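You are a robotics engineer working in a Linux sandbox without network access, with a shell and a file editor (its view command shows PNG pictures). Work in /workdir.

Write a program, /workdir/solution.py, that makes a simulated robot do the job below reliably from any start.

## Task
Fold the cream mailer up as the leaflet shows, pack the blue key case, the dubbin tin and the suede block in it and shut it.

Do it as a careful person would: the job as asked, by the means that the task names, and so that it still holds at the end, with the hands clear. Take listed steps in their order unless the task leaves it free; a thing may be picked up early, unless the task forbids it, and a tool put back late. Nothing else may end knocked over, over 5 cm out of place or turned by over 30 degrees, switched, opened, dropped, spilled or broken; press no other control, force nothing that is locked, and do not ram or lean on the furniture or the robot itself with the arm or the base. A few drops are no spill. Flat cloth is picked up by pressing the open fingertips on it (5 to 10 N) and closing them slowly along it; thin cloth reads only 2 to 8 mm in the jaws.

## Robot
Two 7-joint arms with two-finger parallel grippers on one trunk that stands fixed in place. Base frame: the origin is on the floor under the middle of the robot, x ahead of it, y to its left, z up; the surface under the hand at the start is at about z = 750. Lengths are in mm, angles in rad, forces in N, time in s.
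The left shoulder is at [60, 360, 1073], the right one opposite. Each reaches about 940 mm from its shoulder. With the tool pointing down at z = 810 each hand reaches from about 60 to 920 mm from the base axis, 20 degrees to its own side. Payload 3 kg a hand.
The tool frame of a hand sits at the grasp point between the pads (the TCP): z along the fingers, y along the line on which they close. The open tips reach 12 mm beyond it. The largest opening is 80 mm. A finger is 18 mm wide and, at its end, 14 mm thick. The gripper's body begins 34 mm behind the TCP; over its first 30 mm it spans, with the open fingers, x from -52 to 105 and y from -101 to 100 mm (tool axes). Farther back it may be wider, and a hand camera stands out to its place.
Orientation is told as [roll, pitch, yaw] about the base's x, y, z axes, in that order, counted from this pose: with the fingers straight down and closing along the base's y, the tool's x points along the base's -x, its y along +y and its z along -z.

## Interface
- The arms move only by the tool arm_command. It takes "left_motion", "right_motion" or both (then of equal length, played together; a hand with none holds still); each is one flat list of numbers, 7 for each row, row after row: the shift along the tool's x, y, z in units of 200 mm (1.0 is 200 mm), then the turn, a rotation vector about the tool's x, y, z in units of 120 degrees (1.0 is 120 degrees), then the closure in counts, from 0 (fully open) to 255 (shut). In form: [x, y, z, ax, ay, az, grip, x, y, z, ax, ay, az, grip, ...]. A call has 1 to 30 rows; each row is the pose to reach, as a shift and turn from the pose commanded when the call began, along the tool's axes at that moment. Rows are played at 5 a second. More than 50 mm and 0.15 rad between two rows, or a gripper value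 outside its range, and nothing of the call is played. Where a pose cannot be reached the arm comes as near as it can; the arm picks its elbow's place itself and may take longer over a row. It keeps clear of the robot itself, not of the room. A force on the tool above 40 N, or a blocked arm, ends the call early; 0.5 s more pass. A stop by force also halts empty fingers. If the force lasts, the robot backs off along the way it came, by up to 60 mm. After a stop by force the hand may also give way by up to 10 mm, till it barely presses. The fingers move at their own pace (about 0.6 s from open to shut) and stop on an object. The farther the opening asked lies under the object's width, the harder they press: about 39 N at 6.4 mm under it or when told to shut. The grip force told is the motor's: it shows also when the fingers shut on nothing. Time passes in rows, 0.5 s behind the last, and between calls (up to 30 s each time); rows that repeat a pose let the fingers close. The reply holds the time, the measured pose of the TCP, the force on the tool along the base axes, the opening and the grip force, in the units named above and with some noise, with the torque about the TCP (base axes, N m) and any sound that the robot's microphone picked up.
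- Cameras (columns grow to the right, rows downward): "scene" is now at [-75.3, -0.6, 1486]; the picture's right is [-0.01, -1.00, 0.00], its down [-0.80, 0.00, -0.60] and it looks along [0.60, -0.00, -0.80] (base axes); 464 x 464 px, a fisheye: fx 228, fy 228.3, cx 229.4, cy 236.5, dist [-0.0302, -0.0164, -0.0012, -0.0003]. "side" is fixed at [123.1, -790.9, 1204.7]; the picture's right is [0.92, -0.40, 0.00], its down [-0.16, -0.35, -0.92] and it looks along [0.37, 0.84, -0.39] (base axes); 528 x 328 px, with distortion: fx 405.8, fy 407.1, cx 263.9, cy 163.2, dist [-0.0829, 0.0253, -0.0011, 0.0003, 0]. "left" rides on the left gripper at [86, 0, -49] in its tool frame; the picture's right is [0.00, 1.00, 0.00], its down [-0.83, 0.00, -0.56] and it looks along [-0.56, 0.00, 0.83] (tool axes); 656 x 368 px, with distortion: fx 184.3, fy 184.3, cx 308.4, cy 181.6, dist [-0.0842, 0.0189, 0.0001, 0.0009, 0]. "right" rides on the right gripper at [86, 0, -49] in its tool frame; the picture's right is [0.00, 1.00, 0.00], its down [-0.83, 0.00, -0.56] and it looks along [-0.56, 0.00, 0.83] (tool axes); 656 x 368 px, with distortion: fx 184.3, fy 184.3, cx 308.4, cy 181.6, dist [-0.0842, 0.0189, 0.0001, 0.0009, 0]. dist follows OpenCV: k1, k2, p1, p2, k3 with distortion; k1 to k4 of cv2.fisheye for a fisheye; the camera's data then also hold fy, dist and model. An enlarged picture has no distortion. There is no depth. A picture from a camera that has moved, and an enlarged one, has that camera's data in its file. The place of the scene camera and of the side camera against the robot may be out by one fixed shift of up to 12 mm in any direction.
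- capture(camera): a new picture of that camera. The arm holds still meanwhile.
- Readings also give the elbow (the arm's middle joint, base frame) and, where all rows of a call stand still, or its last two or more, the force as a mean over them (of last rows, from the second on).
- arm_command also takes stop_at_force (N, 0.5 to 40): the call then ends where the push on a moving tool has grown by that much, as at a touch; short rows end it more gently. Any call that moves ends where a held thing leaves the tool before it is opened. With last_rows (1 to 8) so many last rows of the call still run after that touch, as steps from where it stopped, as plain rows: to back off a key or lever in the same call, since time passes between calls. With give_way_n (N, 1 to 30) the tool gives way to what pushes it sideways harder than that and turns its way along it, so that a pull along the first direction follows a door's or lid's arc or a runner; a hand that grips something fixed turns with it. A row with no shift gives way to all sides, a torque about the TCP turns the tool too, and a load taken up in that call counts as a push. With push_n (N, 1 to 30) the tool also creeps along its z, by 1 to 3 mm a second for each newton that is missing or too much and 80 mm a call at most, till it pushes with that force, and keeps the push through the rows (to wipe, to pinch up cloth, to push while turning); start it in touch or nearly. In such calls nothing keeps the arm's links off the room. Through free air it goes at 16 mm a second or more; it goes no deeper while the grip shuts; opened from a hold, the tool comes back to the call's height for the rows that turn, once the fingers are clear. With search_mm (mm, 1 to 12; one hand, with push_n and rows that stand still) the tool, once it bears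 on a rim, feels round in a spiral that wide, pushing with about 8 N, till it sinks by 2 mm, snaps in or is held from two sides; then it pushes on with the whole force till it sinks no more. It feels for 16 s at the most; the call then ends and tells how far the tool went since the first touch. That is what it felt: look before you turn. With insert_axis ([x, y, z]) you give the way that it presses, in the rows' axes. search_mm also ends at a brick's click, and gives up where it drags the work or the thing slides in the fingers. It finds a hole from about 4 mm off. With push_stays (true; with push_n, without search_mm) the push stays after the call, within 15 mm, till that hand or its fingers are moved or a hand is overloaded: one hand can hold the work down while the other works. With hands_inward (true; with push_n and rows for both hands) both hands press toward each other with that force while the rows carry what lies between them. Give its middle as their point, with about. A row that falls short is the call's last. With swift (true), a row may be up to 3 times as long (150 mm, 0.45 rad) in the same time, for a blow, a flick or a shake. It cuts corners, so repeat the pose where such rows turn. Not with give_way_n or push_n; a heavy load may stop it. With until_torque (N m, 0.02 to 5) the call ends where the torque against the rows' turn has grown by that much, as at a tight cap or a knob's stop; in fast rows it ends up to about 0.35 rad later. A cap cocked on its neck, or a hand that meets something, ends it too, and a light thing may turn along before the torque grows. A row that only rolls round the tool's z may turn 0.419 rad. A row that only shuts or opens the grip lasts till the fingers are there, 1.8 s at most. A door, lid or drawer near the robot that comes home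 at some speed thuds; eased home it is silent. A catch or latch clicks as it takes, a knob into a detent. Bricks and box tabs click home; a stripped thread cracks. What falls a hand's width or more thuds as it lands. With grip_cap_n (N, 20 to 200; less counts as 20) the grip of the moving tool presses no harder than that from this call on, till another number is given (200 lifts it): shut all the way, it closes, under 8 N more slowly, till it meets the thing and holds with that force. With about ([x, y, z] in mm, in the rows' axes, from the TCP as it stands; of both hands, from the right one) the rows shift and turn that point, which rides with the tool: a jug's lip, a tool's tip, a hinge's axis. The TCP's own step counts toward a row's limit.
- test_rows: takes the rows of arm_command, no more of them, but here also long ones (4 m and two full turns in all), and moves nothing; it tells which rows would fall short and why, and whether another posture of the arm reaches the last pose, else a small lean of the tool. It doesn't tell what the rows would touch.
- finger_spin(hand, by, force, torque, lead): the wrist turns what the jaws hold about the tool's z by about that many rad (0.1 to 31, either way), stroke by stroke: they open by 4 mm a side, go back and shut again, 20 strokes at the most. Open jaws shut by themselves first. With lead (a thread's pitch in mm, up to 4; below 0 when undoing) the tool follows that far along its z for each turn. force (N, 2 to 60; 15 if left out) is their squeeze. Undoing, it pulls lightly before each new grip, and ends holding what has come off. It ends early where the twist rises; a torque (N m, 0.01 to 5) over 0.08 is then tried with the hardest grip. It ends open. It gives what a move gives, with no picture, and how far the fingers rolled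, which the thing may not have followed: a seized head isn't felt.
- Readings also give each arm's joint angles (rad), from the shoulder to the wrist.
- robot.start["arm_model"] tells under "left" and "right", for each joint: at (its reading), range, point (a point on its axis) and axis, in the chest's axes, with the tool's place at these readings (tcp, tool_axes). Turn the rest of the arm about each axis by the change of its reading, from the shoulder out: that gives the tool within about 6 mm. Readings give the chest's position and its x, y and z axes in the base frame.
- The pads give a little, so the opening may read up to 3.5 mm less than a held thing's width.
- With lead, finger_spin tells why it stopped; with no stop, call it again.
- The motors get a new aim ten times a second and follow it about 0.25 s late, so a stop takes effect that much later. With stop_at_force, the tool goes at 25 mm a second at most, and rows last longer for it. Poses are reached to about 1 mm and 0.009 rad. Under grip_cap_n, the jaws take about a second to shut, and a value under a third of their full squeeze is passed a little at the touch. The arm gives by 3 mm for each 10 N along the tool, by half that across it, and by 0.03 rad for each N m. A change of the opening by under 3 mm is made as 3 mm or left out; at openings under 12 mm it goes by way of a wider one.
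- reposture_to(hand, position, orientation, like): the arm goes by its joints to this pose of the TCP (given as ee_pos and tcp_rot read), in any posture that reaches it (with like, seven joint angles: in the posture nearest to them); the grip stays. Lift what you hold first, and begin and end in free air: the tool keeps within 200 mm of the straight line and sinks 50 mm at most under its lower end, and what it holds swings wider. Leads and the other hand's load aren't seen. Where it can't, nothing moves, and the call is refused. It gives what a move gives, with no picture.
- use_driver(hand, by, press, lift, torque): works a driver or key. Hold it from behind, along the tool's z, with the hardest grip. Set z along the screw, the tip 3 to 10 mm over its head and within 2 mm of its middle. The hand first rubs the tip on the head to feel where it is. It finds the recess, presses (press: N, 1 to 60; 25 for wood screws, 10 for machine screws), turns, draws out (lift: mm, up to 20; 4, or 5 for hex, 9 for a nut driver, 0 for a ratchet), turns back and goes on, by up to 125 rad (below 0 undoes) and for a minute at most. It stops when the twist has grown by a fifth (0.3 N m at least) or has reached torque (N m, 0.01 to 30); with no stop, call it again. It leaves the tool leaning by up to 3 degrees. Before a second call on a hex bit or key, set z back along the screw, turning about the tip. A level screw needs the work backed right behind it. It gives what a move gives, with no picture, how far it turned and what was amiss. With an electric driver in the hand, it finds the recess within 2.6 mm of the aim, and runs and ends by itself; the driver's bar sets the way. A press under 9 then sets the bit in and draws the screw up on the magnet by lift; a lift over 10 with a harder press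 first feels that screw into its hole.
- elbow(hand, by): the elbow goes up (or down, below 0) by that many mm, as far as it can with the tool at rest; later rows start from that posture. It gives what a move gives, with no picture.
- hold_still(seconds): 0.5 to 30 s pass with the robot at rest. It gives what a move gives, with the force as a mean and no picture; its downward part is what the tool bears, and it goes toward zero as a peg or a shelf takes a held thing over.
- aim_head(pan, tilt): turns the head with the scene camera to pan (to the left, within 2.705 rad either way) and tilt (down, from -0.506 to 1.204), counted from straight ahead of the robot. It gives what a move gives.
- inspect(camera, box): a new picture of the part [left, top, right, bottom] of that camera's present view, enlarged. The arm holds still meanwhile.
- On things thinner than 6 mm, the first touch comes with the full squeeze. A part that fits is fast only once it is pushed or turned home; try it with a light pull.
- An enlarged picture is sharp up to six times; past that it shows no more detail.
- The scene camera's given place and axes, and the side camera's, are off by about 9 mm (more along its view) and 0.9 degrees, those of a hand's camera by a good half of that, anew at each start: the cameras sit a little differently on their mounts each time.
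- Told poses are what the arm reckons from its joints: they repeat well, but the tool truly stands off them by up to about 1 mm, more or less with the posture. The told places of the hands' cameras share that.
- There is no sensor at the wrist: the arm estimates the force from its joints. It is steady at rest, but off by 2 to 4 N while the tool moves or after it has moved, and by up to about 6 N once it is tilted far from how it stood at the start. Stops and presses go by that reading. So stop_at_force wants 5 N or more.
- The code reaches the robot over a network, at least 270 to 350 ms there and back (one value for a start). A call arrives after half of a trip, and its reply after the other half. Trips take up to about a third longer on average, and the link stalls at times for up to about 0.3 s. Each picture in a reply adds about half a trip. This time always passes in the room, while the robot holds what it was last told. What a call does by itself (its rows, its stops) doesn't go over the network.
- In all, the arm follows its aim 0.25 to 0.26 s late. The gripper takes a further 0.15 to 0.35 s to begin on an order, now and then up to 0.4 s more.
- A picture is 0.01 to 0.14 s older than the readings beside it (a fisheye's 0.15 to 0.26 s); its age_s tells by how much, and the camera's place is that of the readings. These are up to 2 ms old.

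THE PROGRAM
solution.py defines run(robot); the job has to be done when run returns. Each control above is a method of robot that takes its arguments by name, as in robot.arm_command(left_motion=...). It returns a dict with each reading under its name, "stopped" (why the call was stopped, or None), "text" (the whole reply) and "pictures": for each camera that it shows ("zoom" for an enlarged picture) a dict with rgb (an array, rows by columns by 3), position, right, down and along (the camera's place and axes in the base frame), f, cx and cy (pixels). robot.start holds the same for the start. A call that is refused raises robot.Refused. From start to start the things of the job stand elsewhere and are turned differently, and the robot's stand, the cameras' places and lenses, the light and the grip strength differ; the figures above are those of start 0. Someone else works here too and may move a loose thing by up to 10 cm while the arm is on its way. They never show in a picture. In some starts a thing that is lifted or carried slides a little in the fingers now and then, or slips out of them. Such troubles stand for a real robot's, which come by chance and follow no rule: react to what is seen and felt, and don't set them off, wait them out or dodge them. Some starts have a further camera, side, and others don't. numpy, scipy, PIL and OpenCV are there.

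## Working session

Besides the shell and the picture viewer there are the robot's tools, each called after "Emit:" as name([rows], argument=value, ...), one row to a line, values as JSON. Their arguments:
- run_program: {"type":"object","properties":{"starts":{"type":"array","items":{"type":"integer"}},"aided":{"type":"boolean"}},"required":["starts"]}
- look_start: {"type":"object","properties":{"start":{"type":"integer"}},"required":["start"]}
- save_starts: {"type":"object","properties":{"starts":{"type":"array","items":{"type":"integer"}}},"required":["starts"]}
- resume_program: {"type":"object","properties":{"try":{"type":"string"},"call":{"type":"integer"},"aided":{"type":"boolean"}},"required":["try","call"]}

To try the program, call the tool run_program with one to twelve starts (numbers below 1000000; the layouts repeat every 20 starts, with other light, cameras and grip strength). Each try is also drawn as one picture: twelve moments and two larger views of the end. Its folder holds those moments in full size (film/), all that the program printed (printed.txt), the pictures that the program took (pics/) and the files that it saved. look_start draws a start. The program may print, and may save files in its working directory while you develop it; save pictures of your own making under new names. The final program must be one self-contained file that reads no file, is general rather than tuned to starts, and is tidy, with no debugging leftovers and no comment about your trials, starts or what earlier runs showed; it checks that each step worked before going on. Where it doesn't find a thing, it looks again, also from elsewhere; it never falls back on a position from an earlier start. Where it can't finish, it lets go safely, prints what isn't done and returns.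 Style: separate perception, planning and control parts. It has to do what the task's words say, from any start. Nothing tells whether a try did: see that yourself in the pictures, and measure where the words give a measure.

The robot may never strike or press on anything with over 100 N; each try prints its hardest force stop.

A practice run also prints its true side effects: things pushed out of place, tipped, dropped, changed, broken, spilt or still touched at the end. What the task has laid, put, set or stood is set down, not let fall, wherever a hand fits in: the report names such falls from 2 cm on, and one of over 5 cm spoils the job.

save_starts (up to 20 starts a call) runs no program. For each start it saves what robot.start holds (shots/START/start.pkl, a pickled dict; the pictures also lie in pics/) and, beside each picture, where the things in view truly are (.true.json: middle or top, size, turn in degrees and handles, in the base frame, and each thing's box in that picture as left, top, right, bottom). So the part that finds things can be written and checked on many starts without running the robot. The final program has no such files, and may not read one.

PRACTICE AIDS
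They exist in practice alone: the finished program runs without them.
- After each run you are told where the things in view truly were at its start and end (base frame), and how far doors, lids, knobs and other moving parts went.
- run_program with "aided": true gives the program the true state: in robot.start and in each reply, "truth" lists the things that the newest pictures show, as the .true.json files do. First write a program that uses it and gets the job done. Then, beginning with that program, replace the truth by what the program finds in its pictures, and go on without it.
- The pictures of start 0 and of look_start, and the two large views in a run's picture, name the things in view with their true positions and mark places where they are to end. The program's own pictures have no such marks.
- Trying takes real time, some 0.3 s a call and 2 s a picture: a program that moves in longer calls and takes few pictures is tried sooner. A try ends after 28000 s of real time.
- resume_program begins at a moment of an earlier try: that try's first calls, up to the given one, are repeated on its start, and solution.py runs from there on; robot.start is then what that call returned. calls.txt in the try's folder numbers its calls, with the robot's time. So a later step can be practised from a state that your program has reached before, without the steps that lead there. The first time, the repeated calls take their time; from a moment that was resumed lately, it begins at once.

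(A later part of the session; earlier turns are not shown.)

```bash
cd /workdir; cat src/b_perception.py
```

```text
# =================================================================================================
# Perception
# =================================================================================================

class View:
    """One picture with its camera; `mount` corrects the camera's told place and axes."""

    def __init__(self, camera, picture, mount=np.zeros(6), hands=()):
        self.camera, self.picture, self.mount, self.hands = camera, picture, mount, hands
        self.height, self.width = picture['rgb'].shape[:2]
        colour = cv2.GaussianBlur(picture['rgb'].astype(np.float32), (0, 0), 0.7) + 4
        red, green, blue = np.log(colour).transpose(2, 0, 1)
        self.channels = np.dstack([red - green, green - blue, np.log(colour.mean(2))])

    def pose(self, mount=None):
        mount = self.mount if mount is None else mount
        axes = np.column_stack([self.picture[key] for key in ('right', 'down', 'along')])
        return (self.picture['position'] + axes @ mount[:3],
                axes @ Rotation.from_rotvec(np.radians(mount[3:])).as_matrix())

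    def project(self, points, mount=None):
        position, axes = self.pose(mount)
        lens = self.picture
        x, y, z = np.moveaxis((points - position) @ axes, -1, 0)
        if lens.get('model') == 'fisheye':
            radius = np.hypot(x, y) + 1e-9
            angle = np.arctan2(radius, z)
            scale = angle * np.polyval([*lens['dist'][::-1], 1], angle ** 2) / radius
            x, y = x * scale, y * scale
        else:
            x, y = x / np.maximum(z, 1), y / np.maximum(z, 1)
            if 'dist' in lens:
                k1, k2, p1, p2, k3 = lens['dist']
                r2 = x * x + y * y
                scale = np.polyval([k3, k2, k1, 1], r2)
                x, y = (x * scale + 2 * p1 * x * y + p2 * (r2 + 2 * x * x),
                        y * scale + 2 * p2 * x * y + p1 * (r2 + 2 * y * y))
        return np.stack([lens['cx'] + lens['f'] * x,
                         lens['cy'] + lens.get('fy', lens['f']) * y], axis=-1)

    def contains(self, pixels, margin=0):
        return ((pixels >= margin) & (pixels < (self.width - margin, self.height - margin))).all(-1)

    def sample(self, pixels):
        pixels = np.clip(pixels, -1e4, 1e4).astype(np.float32)
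        return cv2.remap(self.channels, pixels, None, cv2.INTER_LINEAR,
                         borderMode=cv2.BORDER_REPLICATE)


class TopView:
    """A picture redrawn on a level plane: rows run along the world's y, columns along its x."""

    def __init__(self, view, middle, reach, step, height=0.0):
        self.step, self.corner = step, np.asarray(middle[:2], float) - reach
        self.xs, self.ys = (start + np.arange(0, 2 * reach, step) for start in self.corner)
        x, y = np.meshgrid(self.xs, self.ys)
        self.points = np.dstack([x, y, np.full_like(x, TABLE_Z + height)])
        self.pixels = view.project(self.points)
        self.seen = view.contains(self.pixels)
        self.redness, self.yellowness, self.light = np.moveaxis(view.sample(self.pixels), -1, 0)

    def cells(self, points):
        return (np.asarray(points)[..., :2] - self.corner) / self.step

    def place(self, cell):
        return self.corner + self.step * np.asarray(cell)


def filled(shape, polygons, grow=0):
    mask = np.zeros(shape, np.uint8)
    for polygon in polygons:
        corners = np.round(np.clip(polygon, -1e4, 1e4) * 16).astype(np.int32)
        cv2.fillPoly(mask, [corners], 1, shift=4)
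    return cv2.dilate(mask, disc(grow)) > 0


def disc(radius):
    return cv2.getStructuringElement(cv2.MORPH_ELLIPSE, (2 * round(radius) + 1,) * 2)


def find_flat_blank(view):
    """Search the whole table for the flat blank; return it and how well it matches."""
    top = TopView(view, (520, 0), 620, 5.0, BOARD)
    paleness = top.light - 3 * top.redness
    size, best = 2 * 62 + 1, (-1, None)
    for yaw in range(0, 360, 3):
        outlines = [(outline - Frame(0, 0, yaw).to_world(BLANK_MIDDLE))[:, :2] / top.step + 62
                    for outline in Mailer(0, 0, yaw).outlines()]
        inside = cv2.morphologyEx(filled((size, size), outlines).astype(np.uint8),
                                  cv2.MORPH_CLOSE, disc(1))
        outside = cv2.dilate(inside, disc(6)) - inside
        rim = inside - cv2.erode(inside, disc(6))
        template = (rim / rim.sum() - outside / outside.sum()).astype(np.float32)
        _, score, _, cell = cv2.minMaxLoc(cv2.matchTemplate(paleness, template, cv2.TM_CCORR))
        if score > best[0]:
            x, y = top.place(np.add(cell, 62)) - (turn(Z, yaw) @ BLANK_MIDDLE)[:2]
            best = score, Mailer(x, y, wrap(yaw))
    return best[1], best[0]


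def run_around(flags, index):
    """First and last index of the run of true flags around `index`."""
    gaps = np.r_[-1, np.flatnonzero(~flags), len(flags)]
    return gaps[gaps < index].max() + 1, gaps[gaps > index].min() - 1


def find_bench(view, blank):
    """The table's edges and the leaflet's foot, from the wood that shows around the flat blank."""
    top = TopView(view, (520, 0), 620, 4.0)
    outlines = [top.cells(outline) for outline in blank.outlines()]
    card, near_card = (filled(top.seen.shape, outlines, grow) for grow in (0, 3))
    around = filled(top.seen.shape, outlines, 12) & ~near_card
    card_red, wood_red = np.median(top.redness[card]), np.median(top.redness[around])
    wood = np.abs(top.redness - wood_red) < 0.4 * (wood_red - card_red)
    wood &= top.light > np.median(top.light[around]) - 0.7
    wood = cv2.morphologyEx(wood.astype(np.uint8), cv2.MORPH_OPEN, disc(1)) > 0

    column, row = top.cells(blank.to_world(BLANK_MIDDLE)).round().astype(int)
    first, last = run_around((wood | near_card)[:, column - 25:column + 25].mean(1) > 0.4, row)
    nearest, _ = run_around(wood[first:last].mean(0) > 0.2, column)

    rows = np.arange(first + 3, last - 2)
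    ys, reach = top.ys[rows], np.where(wood | card, top.xs, 0)[rows].max(1)
    span = round(380 / top.step)
    start = np.convolve(reach, np.ones(span), 'valid').argmin()
    on_foot = np.isin(rows, rows[start + 10:start + span - 10])
    for tolerance in (40, 20, 10, 8):
        line = np.polyfit(ys[on_foot], reach[on_foot], 1)
        on_foot = np.abs(reach - np.polyval(line, ys)) < tolerance
    ends = np.median(ys[on_foot]) + np.array([-215, 215])
    return Bench(top.xs[nearest] + 10, top.ys[first], top.ys[last],
                 np.column_stack([np.polyval(line, ends), ends]))


def find_thing(view, name, near, reach, mailer, bench):
    """The place and heading of one of the things to pack, or None if it does not show."""
    step = 1.0 if reach < 200 else 2.5
    top = TopView(view, near, reach, step, THING_HEIGHT / 2)
    x, y = top.points[..., 0], top.points[..., 1]
    hidden = [view.project(outline) for outline in mailer.outlines()]
    hidden.append(cv2.convexHull(view.project(bench.leaflet_points()).astype(np.float32))[:, 0])
    hidden = filled((view.height, view.width), hidden, 3).astype(np.uint8)
    free = cv2.remap(hidden, top.pixels.astype(np.float32), None, cv2.INTER_NEAREST) == 0
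    free &= top.seen & (x > bench.front) & (y > bench.right + 8) & (y < bench.left - 8)
    if free.sum() * step ** 2 < 15000:
        return None
    redness, yellowness, light = (channel - np.median(channel[free])
                                  for channel in (top.redness, top.yellowness, top.light))
    odd = ((np.abs(redness) > 0.09) & free).astype(np.uint8)
    odd = cv2.morphologyEx(odd, cv2.MORPH_CLOSE, disc(2.5 / step))
    odd = cv2.morphologyEx(odd, cv2.MORPH_OPEN, disc(2.5 / step))
    own_colour = {'blue key case': yellowness < -0.45,
                  'dubbin tin': redness > 0.2,
                  'suede block': (light > 0.35) & (redness < -0.09) & (yellowness > -0.22)}[name]
    length, width = THING_SIZE[name]
    best = (30, None)
    for contour in cv2.findContours(odd, cv2.RETR_LIST, cv2.CHAIN_APPROX_NONE)[0]:
        middle, sides, angle = cv2.minAreaRect(contour)
        longer, shorter = np.sort(sides)[::-1] * step
        misfit = np.hypot(longer - length - 6, shorter - width - 6)
        if misfit < best[0] and own_colour[filled(odd.shape, [contour[:, 0]])].mean() > 0.25:
            best = misfit, Frame(*top.place(middle), angle + 90 * (sides[0] < sides[1]))
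    return best[1]
```

```bash
cd /workdir; cat src/c_planning.py
```

```text
# =================================================================================================
# Planning: the use of the table
# =================================================================================================

CLEAR_OF_BOX = 260.0    # a hand works freely this far to the side of the mailer's middle
SHOULDER = np.array([60.0, 360.0])
CAMERA_SWEEP = {'right': 270.0, 'left': 90.0}   # middle of the azimuths that each wrist reaches


def standby(hand):
    """High beside the work, hiding none of it and with the camera on it."""
    return Aim(np.array([480.0, -300 * SIDE[hand], 1150]), tool(CAMERA_SWEEP[hand], -15), 80)


def over_blank(hand, blank, azimuth):
    x, y, _ = blank.to_world(BLANK_MIDDLE)
    return aim((x + 55 * cos(azimuth) - 15, y - 160 * SIDE[hand], TABLE_Z + 210), tool(azimuth), 80)


def route(hand, start, goal, leaflet=None):
    """The way between two aims that turns the wrist round the side it can go, off the leaflet."""
    first, last = (wrap(azimuth_of(target) - CAMERA_SWEEP[hand]) for target in (start, goal))
    halfway = between(start, goal, np.linalg.norm(goal.tcp - start.tcp) / 2 + 1e-3, np.inf)[0]
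    corners = [start, goal]
    if abs(first - last) > 150:
        corners.insert(1, halfway._replace(axes=tool(CAMERA_SWEEP[hand] + (first + last) / 2)))
    way = [step for ends in zip(corners, corners[1:]) for step in between(*ends, 39, 7.9)]
    if leaflet is not None:
        room = min(25, *(clearance(end, leaflet) - 1 for end in (start, goal)))
        for index in range(len(way) - 1):
            while clearance(way[index], leaflet) < room:
                way[index] = moved(way[index], -8 * X)
    return way + [goal]


def work_places(bench):
    """Where the blank lies to have its back raised, and where the rest is done."""
    middle = (bench.left + bench.right) / 2
    y = float(np.clip(0, middle - 60, middle + 60))
    near = max(min(bench.foot_at([y - 90, y + 90]).min() - 372, 430), bench.front + 58)
    far = min(bench.foot_at([y - 200, y + 200]).min() - 225, max(near + 40, 490))
    off_left_shoulder = np.clip(345 - near, 0, 50)
    return Frame(min(near, far), y - off_left_shoulder, SQUARE), Frame(far, y, SQUARE)


def slide_path(start, goal, bench):
    """Poses that take the flat blank to its goal, off the leaflet and on the table."""
    outline = np.vstack([FLAT_OUTLINE, [(x, -160, 0) for x in (-70, 70)]])
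    spin = wrap(goal.yaw - start.yaw)
    first, last = start.to_world(BLANK_MIDDLE), goal.to_world(BLANK_MIDDLE)
    path = []
    for share in np.linspace(0, 1, int(abs(spin) / 8 + np.linalg.norm(last - first) / 40) + 2):
        yaw = start.yaw + share * spin
        pose = Frame(*(first + share * (last - first) - turn(Z, yaw) @ BLANK_MIDDLE)[:2], yaw)
        if abs(spin) > 40:
            pose.x += max(0, bench.front - pose.to_world(FLAT_OUTLINE)[:, 0].min())
        x, y, _ = pose.to_world(outline).T
        by_leaflet = (y > bench.foot[0, 1] - 40) & (y < bench.foot[1, 1] + 40)
        pose.x -= np.max((x + 30 - bench.foot_at(y))[by_leaflet], initial=0)
        path.append(pose)
    return path + [goal]


def split_path(path):
    """Cut a path into legs that a wrist can turn through without a new grip."""
    if abs(wrap(path[-1].yaw - path[0].yaw)) <= 125:
        return [path]
    cut = next(i for i, pose in enumerate(path) if abs(wrap(path[-1].yaw - pose.yaw)) < 100)
    return [path[:cut + 1], path[cut:]]


def finely(path):
    """Poses along a path at which no part of the blank moves fast, easing in and out."""
    poses = np.array([(pose.x, pose.y, pose.yaw) for pose in path])
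    poses[:, 2] = np.unwrap(poses[:, 2], period=360)
    steps = np.diff(poses, axis=0)
    along = np.r_[0, np.cumsum(np.hypot(*steps[:, :2].T) + 4.4 * np.abs(steps[:, 2]) + 1e-6)]
    count = int(along[-1] / 24) + 1
    stops = np.r_[0, 0.3, 1:count, count - 0.3, count] / count * along[-1]
    return [Frame(*(np.interp(stop, along, column) for column in poses.T)) for stop in stops]


def front_grip(mailer, goal_yaw):
    """The hand for the front wall of a turned blank, and whether it is used turned round."""
    spin = wrap(goal_yaw - mailer.yaw)
    hand = 'left' if mailer.to_world((0, -60, 0))[1] > 40 else 'right'
    azimuth = mailer.yaw + (180 if hand == 'left' else 0)
    return hand, abs(wrap(azimuth + spin / 2 - CAMERA_SWEEP[hand])) > 90


def thing_points(name, thing):
    length, width = THING_SIZE[name]
    share = 0.7 if length == width else 1.0
    return thing.to_world([(x * length * share, y * width * share, z)
                           for x in np.linspace(-0.5, 0.5, 9) for y in np.linspace(-0.5, 0.5, 5)
                           for z in (8, THING_HEIGHT)])


def card_points(mailer):
    return np.array([a + (b - a) * share for outline in mailer.outlines()
                     for a, b in zip(outline, np.roll(outline, 1, axis=0))
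                     for share in np.linspace(0, 1, 12)])


def choose_grasp(hand, name, thing, obstacles, upright):
    """The grasp across a thing's width with the most room, and that room."""
    length, width = THING_SIZE[name]
    azimuths = thing.yaw + np.arange(0, 360, 30 if length == width else 180)
    options = []
    for azimuth in azimuths:
        off_sweep = wrap(azimuth - CAMERA_SWEEP[hand])
        if abs(off_sweep) > 125:
            continue
        for lean in (0,) if upright else (0, -20, 20, -35, 35):
            grasp = aim(thing.to_world((0, 0, 4.5 + 9 * abs(sin(lean)))), tool(azimuth, lean),
                        width + 24)
            room = min(clearance(moved(grasp, -back * grasp.axes[:, 2]), obstacles)
                       for back in (0, 30, 65, 100))
            merit = min(room, 15) - abs(lean) / 10 - abs(wrap(azimuth - 180)) / 60
            options.append((merit, room, grasp))
    _, room, grasp = max(options, key=lambda option: option[0])
    return grasp, room


def parking_room(name, xy, swept, work, bench, others):
    """How far places on the table are from everything that a waiting thing must keep off."""
    radius = np.hypot(*THING_SIZE[name]) / 2 - 4
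    x, y = xy.T
    room = [KDTree(swept[:, :2]).query(xy)[0] - radius - 15,
            np.abs(y - work.y) - CLEAR_OF_BOX,
            np.abs(x - work.x + 5) - radius - 62,
            x - bench.front - radius - 10,
            np.minimum(y - bench.right, bench.left - y) - THING_SIZE[name][1] / 2 - 15]
    room += [np.hypot(x - other.x, y - other.y) - radius - 55 for other in others]
    return np.min(room, axis=0)


def parking_aim(name, grasp, swept, work, bench, others):
    """Where to put a held thing down: the nearest place out of the way that is easy to fetch from."""
    xy = np.array([(x, y) for x in np.arange(bench.front, work.x + 300, 10)
                   for y in np.arange(bench.right, bench.left, 10)])
    room = np.minimum(parking_room(name, xy, swept, work, bench, others),
                      np.hypot(*(np.abs(xy) - SHOULDER).T) - 300)
    leaflet, tip, lean = bench.leaflet_points(), tip_of(grasp), lean_of(grasp)
    cost = np.hypot(*(xy - tip[:2]).T) + 10 * np.maximum(0, 12 - room)
    for x, y in xy[np.argsort(cost)]:
        goal = aim((x, y, tip[2] + 0.5), tool(180, lean), 0)
        if min(clearance(target, leaflet) for target in (
                goal, moved(goal, -100 * goal.axes[:, 2]), aim((x, y, tip[2]), tool(180), 80))) > 30:
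            return goal


# =================================================================================================
# Planning: strokes
#
# A stroke is a list of aims in the mailer's frame, written for the right hand. The left hand
# plays its mirror image.
# =================================================================================================

def press_flat():
    """Hold the blank down by the flat side wall."""
    axes = tool(0, -10)
    return [aim((210, 0, z), axes, 70, camera_side=8) for z in (70, 9, 9, 6, 4.5, 3, 1.5, -1, -3)]


def lift_off(held):
    return [moved(held, 10 * Z), moved(held, 120 * Z)]


# For a flap to be pried: its direction, crease, length and the place along it for the fingers.
PRIED = {'front': (-1, -56.5, 60.3, -35), 'tuck': (1, 227, 54, -20)}


def look_at_flap(flap):
    out, crease, length, x = PRIED[flap]
    return aim((x + 50, crease + out * 10, 150), tool(0), 80)


def straddle_flap(flap, angle):
    """One fingertip against the flap's edge, the other pressing the card behind its crease."""
    out, crease, length, x = PRIED[flap]
    reach = length * cos(angle)
    width = min(80, reach + 18)
    raised = max(0, length * sin(angle) - 9)
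    slant = np.degrees(np.arcsin(raised / (width + 11)))

    def at(gap, z, tilt):
        return aim((x, crease + out * (reach + gap), z + raised), tool(0, 0, out * (tilt + slant)),
                   width, across=-out * width / 2)

    stroke = [at(6, z, -3.5) for z in (60, 7, 7, 4.5, 3, 1.8, 0.6)]
    stroke += [at(gap, 0.6, -3.5) for gap in (4, 2, 0, -1.5)]
    stroke += [at(-1.5, z, tilt) for z, tilt in ((0.3, -2.5), (0, -1.5), (-2, -0.7), (-4, 0), (-6, 0))]
    return stroke, slant


def lever_flap(flap, held, slant, most):
    """Rock the hand on its pressing finger, so that the other pad takes the edge up."""
    out = PRIED[flap][0]
    pivot = held.tcp + held.axes @ (0, out * (held.width / 2 + 11), 9)
    stroke = []
    for tilt in (2, 5, 8, 12, 16, 20, 24, 28, 32, 36):
        if slant < tilt <= most:
            squeeze = 4 if tilt < 10 else 7 if tilt < 22 else 10 if tilt < 30 else 13
            rocked = swung(held, pivot, X, out * (tilt - slant))
            stroke.append(jaws(moved(rocked, -2 * min(tilt / 20, 1) * Z), held.width - squeeze))
    return stroke


def leave_flap(flap, held):
    out, crease, length, x = PRIED[flap]
    return [jaws(moved(held, z * Z), held.width + 3) for z in (2, 8, 14)] + [
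        aim((x, crease + out * (length - 30), 45), tool(0), 78), look_at_flap(flap)]


def front_spot(x, up, angle):
    return spot('front', x, -56.5 - up, angle)


def hook_front(angle):
    """Get a pad under the lifted front wall and close the jaws until it stands between them."""
    x, edge = PRIED['front'][3], front_spot(0, 60.3, angle)[1]

    def under(y, z, width):
        return aim((x, y, z), tool(0), width, across=width / 2)

    def holding(fold, up=46, width=None):
        natural = (PAD + BOARD * cos(fold)) * cos(fold) / sin(fold) + BOARD * sin(fold)
        target = aim(front_spot(x, up, fold), tool(0), natural, across=natural / 2, up=PAD)
        return target if width is None else jaws(target, width)

    return ([under(edge - 6, z, 62) for z in (60, 10, 10, 4.5)] + [under(edge + 8, 4.5, 48)] * 4
            + [holding(fold) for fold in (35, 35, 45, 45, 45, 58, 58, 75, 75, 75)]
            + [holding(90, width=0)] * 4 + [holding(90, up, 0) for up in (39, 33, 33)])


def bend_front(held):
    """Bend the pinched front wall inward and let it go where it will stay."""
    pivot = np.array([0, -56.5, BOARD / 2])
    stroke = [swung(held, pivot, X, 90 - fold) for fold in (100, 110, 120, 122, 122, 90, 80, 64)]
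    return stroke + [jaws(stroke[-1], 40)] * 2 + [jaws(moved(stroke[-1], 60 * Z), 40)]


def pinch_front(angle, x, lean, up):
    """Take the standing front wall between the jaws."""
    def at(fold, along, width):
        middle = (front_spot(x, along, fold) + 1.5 * np.array([0, sin(fold), cos(fold)]))
        return aim(middle, tool(0, lean), width)

    first = at(angle, up + 12, 54)
    above = [moved(first, -back * first.axes[:, 2]) for back in (85, 15)]
    return above + [first, at((angle + 90) / 2, up, 54)] + [at(90, up, 0)] * 5


def unpinch(held, width):
    return [jaws(held, width)] * 3 + [jaws(moved(held, -100 * held.axes[:, 2]), width)]


def crease_front(angle):
    """Push the front wall far inward: the way in, the last steps and the way out."""
    def at(fold, above=0):
        return aim(front_spot(-35, 52, fold) + above * Z, tool(0, 0, np.clip(97 - fold, 0, 33)),
                   30, across=15)

    folds = [angle - 8] + list(np.linspace(angle, 130, 9))
    return ([at(angle - 8, 40)], [at(fold) for fold in folds],
            [at(fold) for fold in (138, 144, 150, 155)],
            [at(130), at(110), at(97)] + [aim((-35, -62, z), tool(0), 30) for z in (60, 110)])


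def raise_back(tuck):
    """Hook the tuck flap and swing the lid up, then push the back wall far inward."""
    def point(x, along, back, lid, flap):
        y = 56.5 + along
        name = 'back' if y < 117.3 else 'lid' if y < 227 else 'tuck'
        return spot(name, x, y, *(back, lid, flap)[:('back', 'lid', 'tuck').index(name) + 1])

    def rear(place, width, tilt=0, up=0.0):
        return aim(place, tool(0, 0, tilt), width, across=-width / 2, up=up)

    def shut(x, along, back, lid, tilt):
        return aim(point(x, along, back, lid, 0), tool(0, 0, tilt), 0, across=12)

    edge = point(0, 224.8, 0, 0, tuck)[1]
    hook = [rear((-40, edge + 7, z), 58, -2) for z in (60, 6, 6, 3, 1.2)]
    hook += [rear((-40, edge - 3, 1.2), 58, -2)] * 3 + [rear((-40, edge - 9, 3), 58)]
    swing = [rear(point(-40, 209, back, min(10, back + 4), tuck + 6), 44 if back > 4 else 58, 0, 17.5)
             for back in (0, 3, 6, 10, 15, 22, 30, 38, 45, 52, 60, 68, 75)]
    swing += [rear(point(-40, along, back, 10, tuck + 5), 44, tilt)
              for back, tilt, along in ((85, -5, 196), (95, -15, 196), (105, -28, 198),
                                        (112, -37, 200), (118, -42, 200))]
    swing += [rear(point(-40, 200, 118, 10, tuck + 5), width, -42) for width in (33, 22, 11, 0, 0, 0)]
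    push = [shut(-40, 165, 118, 8, -42), shut(-30, 125, 120, 6, -42), shut(0, 85, 124, 3, -38),
            shut(20, 54, 130, 0, -28)]
    steps = [shut(20, 53, back, 0, -20) for back in (138, 144, 150, 155)]
    away = [shut(20, 53, 135, 0, -25), shut(20, 55, 115, 0, -40), shut(20, 60, 95, 0, -52),
            aim((20, 142, 102), tool(0, 0, -40), 0), aim((210, 150, 200), tool(0), 0)]
    return hook + swing, push, steps, away


# Fold of a back ear, and with it the hand's azimuth, lean and tilt and the height of the touch.
BACK_EAR_TURN = np.array([(-5, 18, -28, 2, 29), (25, 0, -29, 0, 29), (55, -17, -30, -2, 29),
                          (85, -35, -26, -6, 32), (100, -48, -20, -8, 35), (115, -60, -15, -7, 36),
                          (130, -70, -12, -5, 36), (145, -82, -11, -3, 36), (160, -90, -12, -6, 35)])


def fold_back_ear(back):
    """Sweep the ear round with one finger of the open hand: the way in, the sweep, the way out."""
    def at(fold, offset=(0, 0, 0), wall=78):
        azimuth, lean, tilt, up = (np.interp(fold, BACK_EAR_TURN[:, 0], column)
                                   for column in BACK_EAR_TURN.T[1:])
        return aim(spot('right back ear', 130, 56.5 + up, wall, fold) + offset,
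                   tool(azimuth, lean, tilt), 76, across=-38, up=3, camera_side=-8)

    return ([at(-5, offset, min(back, 78)) for offset in ((55, 8, 90), (35, 8, 4), (0, 7, 0))],
            [at(fold) for fold in (-5, 10, 25, 40, 55, 70, 85, 100, 115, 130, 140, 148, 155, 155, 155)],
            [at(140), at(125), at(110), at(100, (0, -5, 10)), at(100, (0, -10, 50)),
             aim((150, -50, 130), tool(-60), 76)])


def fold_front_ear():
    """Sweep the ear round with the shut fingers: the way in, the sweep, the way out."""
    def at(fold, offset=(0, 0, 0)):
        axes = tool(-90, np.interp(fold, (0, 45, 100), (-22, -18, 0)),
                    np.interp(fold, (0, 45, 100, 140), (0, -25, -26, -14)))
        touch = spot('right front ear', 130, -56.5 - np.interp(fold, (0, 90), (24, 28)), 76, fold)
        return aim(touch + offset, axes, 0, across=14 * np.clip(4 * sin(fold), -1, 1), up=4,
                   camera_side=-9 * np.clip(4 * cos(fold), -1, 1))

    return ([at(0, (0, -25, 80)), at(0, (0, -14, 0))],
            [at(fold) for fold in (0, 15, 30, 45, 60, 75, 90, 105, 120, 135, 150, 160, 160, 160)],
            [at(140), at(120), at(100), at(85), at(80, (6, 0, 50)),
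             aim((200, -40, 140), tool(-80), 0)])


def tip_blank(held, angles):
    """With the front wall in the jaws, lift the far side of the blank."""
    return [swung(held, np.array([93.0, 0, 0]), Y, angle) for angle in angles]


def at_wall(point, tilt, width, across=0.0, up=0.0):
    return aim(np.add(point, (0, -10, 0)), tool(-90, 0, -tilt), width, across, up)


def wall_spot(along, *folds):
    return spot('right inner', 161 + along, 0, *folds)


def ramp(point):
    """The shut fingers, slanted so that a side wall rides up on them."""
    return at_wall(point, 42, 0, 16, 12)


def beside_wall():
    return aim((250, -20, 160), tool(-90), 0)


def raise_wall():
    """From under the side wall, stand it up."""
    return ([ramp(wall_spot(57.5, *folds)) for folds in ((35, 4, 3), (45, 5, 4), (53, 6, 5))]
            + [at_wall(wall_spot(45, *folds), tilt, 0, 14)
               for folds, tilt in (((65, 6, 5), 42), ((78, 6, 5), 38), ((90, 8, 6), 32))])


def lower_wall():
    return (raise_wall()[-2:2:-1] + [at_wall(wall_spot(45, fold, 0, 0), 42, 0, 14)
                                     for fold in (55, 42, 35)]
            + [ramp((235, 0, 66)), beside_wall()])


def raise_wall_again(outer):
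    start = np.clip(outer - 8, 25, 70)
    first = at_wall(wall_spot(45, start, 0, 0), 42, 0, 14)
    return [moved(first, 40 * X), first] + [
        at_wall(wall_spot(45, *folds), tilt, 0, 14)
        for folds, tilt in (((45, 0, 0), 42), ((60, 0, 0), 42), ((75, 3, 2), 38), ((90, 8, 6), 32))
        if folds[0] > start]


def roll_wall():
    """Bend the top of the side wall over, then close the jaws to bring the inner wall down."""
    def inside(top, inner, along, tilt):
        point = wall_spot(along, 90, top, inner)
        width = (95.2 - point[0] - PAD * min(0, sin(tilt))) / cos(tilt)
        return at_wall(point, tilt, width, width / 2)

    over = [at_wall(wall_spot(45, 90, top, inner), tilt, width, 14 + width / 2)
            for top, inner, tilt, width in ((15, 8, 28, 16), (22, 10, 25, 32), (30, 10, 22, 48),
                                            (45, 10, 20, 52), (60, 10, 17, 52), (72, 10, 14, 52))]
    down = [inside(*step) for step in ((88, 12, 37, 8), (94, 22, 39, 2), (96, 34, 40, -4),
                                       (96, 46, 40, -8), (96, 56, 40, -8), (96, 62, 40, -8))
            for _ in range(2)]
    sweep = [jaws(at_wall((94.7, 0, 45.5), tilt, width, -width / 2, PAD), told)
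             for width, tilt, told in ((23, -8, 18), (21, -6, 15), (19, -4, 12), (17, -2, 12),
                                       (15, 0, 7), (13, 1, 7), (11, 1, 3), *[(9.4, 0, 3)] * 3)]
    return over, down, sweep


def astride_wall(z, width):
    """Over the rolled wall, whose top meets the palm when the tips are about 18 mm up."""
    return at_wall((89.8, 0, z), 0, width)


def to_level():
    """Turn the hand from pointing down to pointing at the mailer's side."""
    return [aim((200, -40, 200), tool(-90), 80), aim((190, 0, 150), tool(180, 86), 80)]


def square_walls():
    """Press on the ears' upper corners and draw them together, which stands both walls upright."""
    def at(x, z, width):
        return aim((x, 0, z), tool(180, 87), width, camera_side=-9)

    return ([at(140, 85, 80), at(100, 72, 80), at(88, 67, 80)],
            [at(88, z, width) for z, width in ((64, 80), (62, 80), (61, 72), (60, 64), (59, 56),
                                               (58, 48), (57, 40), (56.5, 40), (56.5, 40))])


def leave_walls():
    return [aim((x, 0, z), tool(180, 87), width, camera_side=-9)
            for x, z, width in ((88, 66, 40), (100, 74, 60), (150, 90, 80))] + to_level()[::-1]


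# Where each thing goes along the mailer, and the tilt of the hand that keeps its palm off the walls.
BERTHS = {'blue key case': (-43, -12), 'dubbin tin': (42, 12), 'suede block': (0, 0)}


def gateway(side):
    """A point on the way between the box and a thing that passes in front of the lid's wings."""
    return aim((side * CLEAR_OF_BOX, -30, 95), tool(-90), 0)


def into_box(x, tilt):
    """The way down to where a thing is let go; the palm then just clears the walls."""
    def at(share, y, z, lean):
        return aim((share * x, y, z), tool(-90, lean, tilt), 0)

    return [at(0.6, -30, 85, -8), at(0.6, 0, 80, -8), at(0.6, 0, 62, -8), at(0.85, 0, 45, -4),
            at(1, 0, 26, 0), at(1, 0, 23.5, 0)]


LID_UP = 88.7           # fold of the back wall in the finished tray


def lid_direction(angle):
    return np.array([0, cos(angle), sin(angle)])


def lid_point(x, along, lid=0.0):
    return (np.array([x, 56.5, BOARD / 2]) + 60.8 * lid_direction(LID_UP)
            + along * lid_direction(LID_UP + lid))


def fold_flap(crease, outward, axes, first, last, radius, slant=0.0):
    """Fold a flap of the upright lid with the leading finger, ending with the jaws astride it."""
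    inward = lid_direction(LID_UP + 90)
    leading = np.sign(axes[:, 1] @ inward)

    def face(fold, along):
        return (crease + along * (cos(fold) * outward + sin(fold) * inward)
                + BOARD / 2 * (sin(fold) * outward - cos(fold) * inward))

    def at(fold, width, offset=0.0):
        back = FINGER if fold < 90 + slant else 0
        return aim(face(fold, radius + back * cos(slant)) + offset, axes, width,
                   across=leading * (width / 2 + back))

    def squeezing(fold):
        span = ((face(fold, radius) - crease) @ inward + BOARD / 2) / cos(slant)
        return at(fold, max(0, span + np.interp(fold, (120, 150), (6, 0))))

    folds = [fold for fold in (100, 112, 124, 135, 146, 157, 168, 175) if fold <= last]
    return ([at(first, 0, 60 * outward - 16 * inward), at(first, 0, -16 * inward)],
            [at(fold, width) for fold, width in ((first, 0), (first + 10, 10), (first + 22, 20),
                                                 (first + 35, 30), (65, 38), (78, 38), (88, 38))]
            + [squeezing(fold) for fold in folds + folds[-1:] * 3])


def beside_wing():
    return aim((220, 40, 150), tool(180, 80), 0)


def fold_wing():
    return fold_flap(lid_point(82, 62), X, tool(180, 80), 0, 175, 27)


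def leave_wing(held):
    return [jaws(moved(held, offset), width)
            for offset, width in (((0, -8, 0), 25), ((0, -15, 0), 42), ((20, -15, 0), 42),
                                  ((130, -15, 0), 42))]


def over_tuck():
    return [aim((200, 20, 270), tool(-90), 0), aim((100, 60, 280), tool(0), 0)]


def fold_tuck(angle):
    return fold_flap(lid_point(30, 109.7), lid_direction(LID_UP), turn(X, -25) @ tool(0),
                     angle, 135, 25, 25)


def lid_and_tuck(lid, tuck, tilt, wider=0.0):
    """One fingertip on the lid and the other on the tuck flap, holding their angle."""
    crease, heading = lid_point(30, 109.7, lid), LID_UP + lid
    axes = turn(X, tilt) @ tool(0)
    touch = (crease + 25 * lid_direction(heading + tuck)
             + BOARD / 2 * lid_direction(heading + tuck - 90))
    inward = lid_direction(heading + 90)
    width = ((touch - crease) @ inward + BOARD / 2) / (axes[:, 1] @ inward)
    return aim(touch - width * axes[:, 1], axes, width + wider, across=-(width + wider) / 2)


def lower_lid():
    """Bring the tuck flap in behind the front wall, then let it go and press the lid home."""
    return ([lid_and_tuck(lid, 112, lid - 25) for lid in (5, 10, 15, 20, 25, 30, 38, 46, 54, 60, 66, 72)],
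            [lid_and_tuck(lid, 112, tilt, wider)
             for lid, tilt, wider in ((72, 47, 10), (73, 44, 22), (76, 38, 26), (80, 32, 26),
                                      (85, 28, 26), (89, 25, 26), (92, 25, 26), (93, 25, 26))])
```

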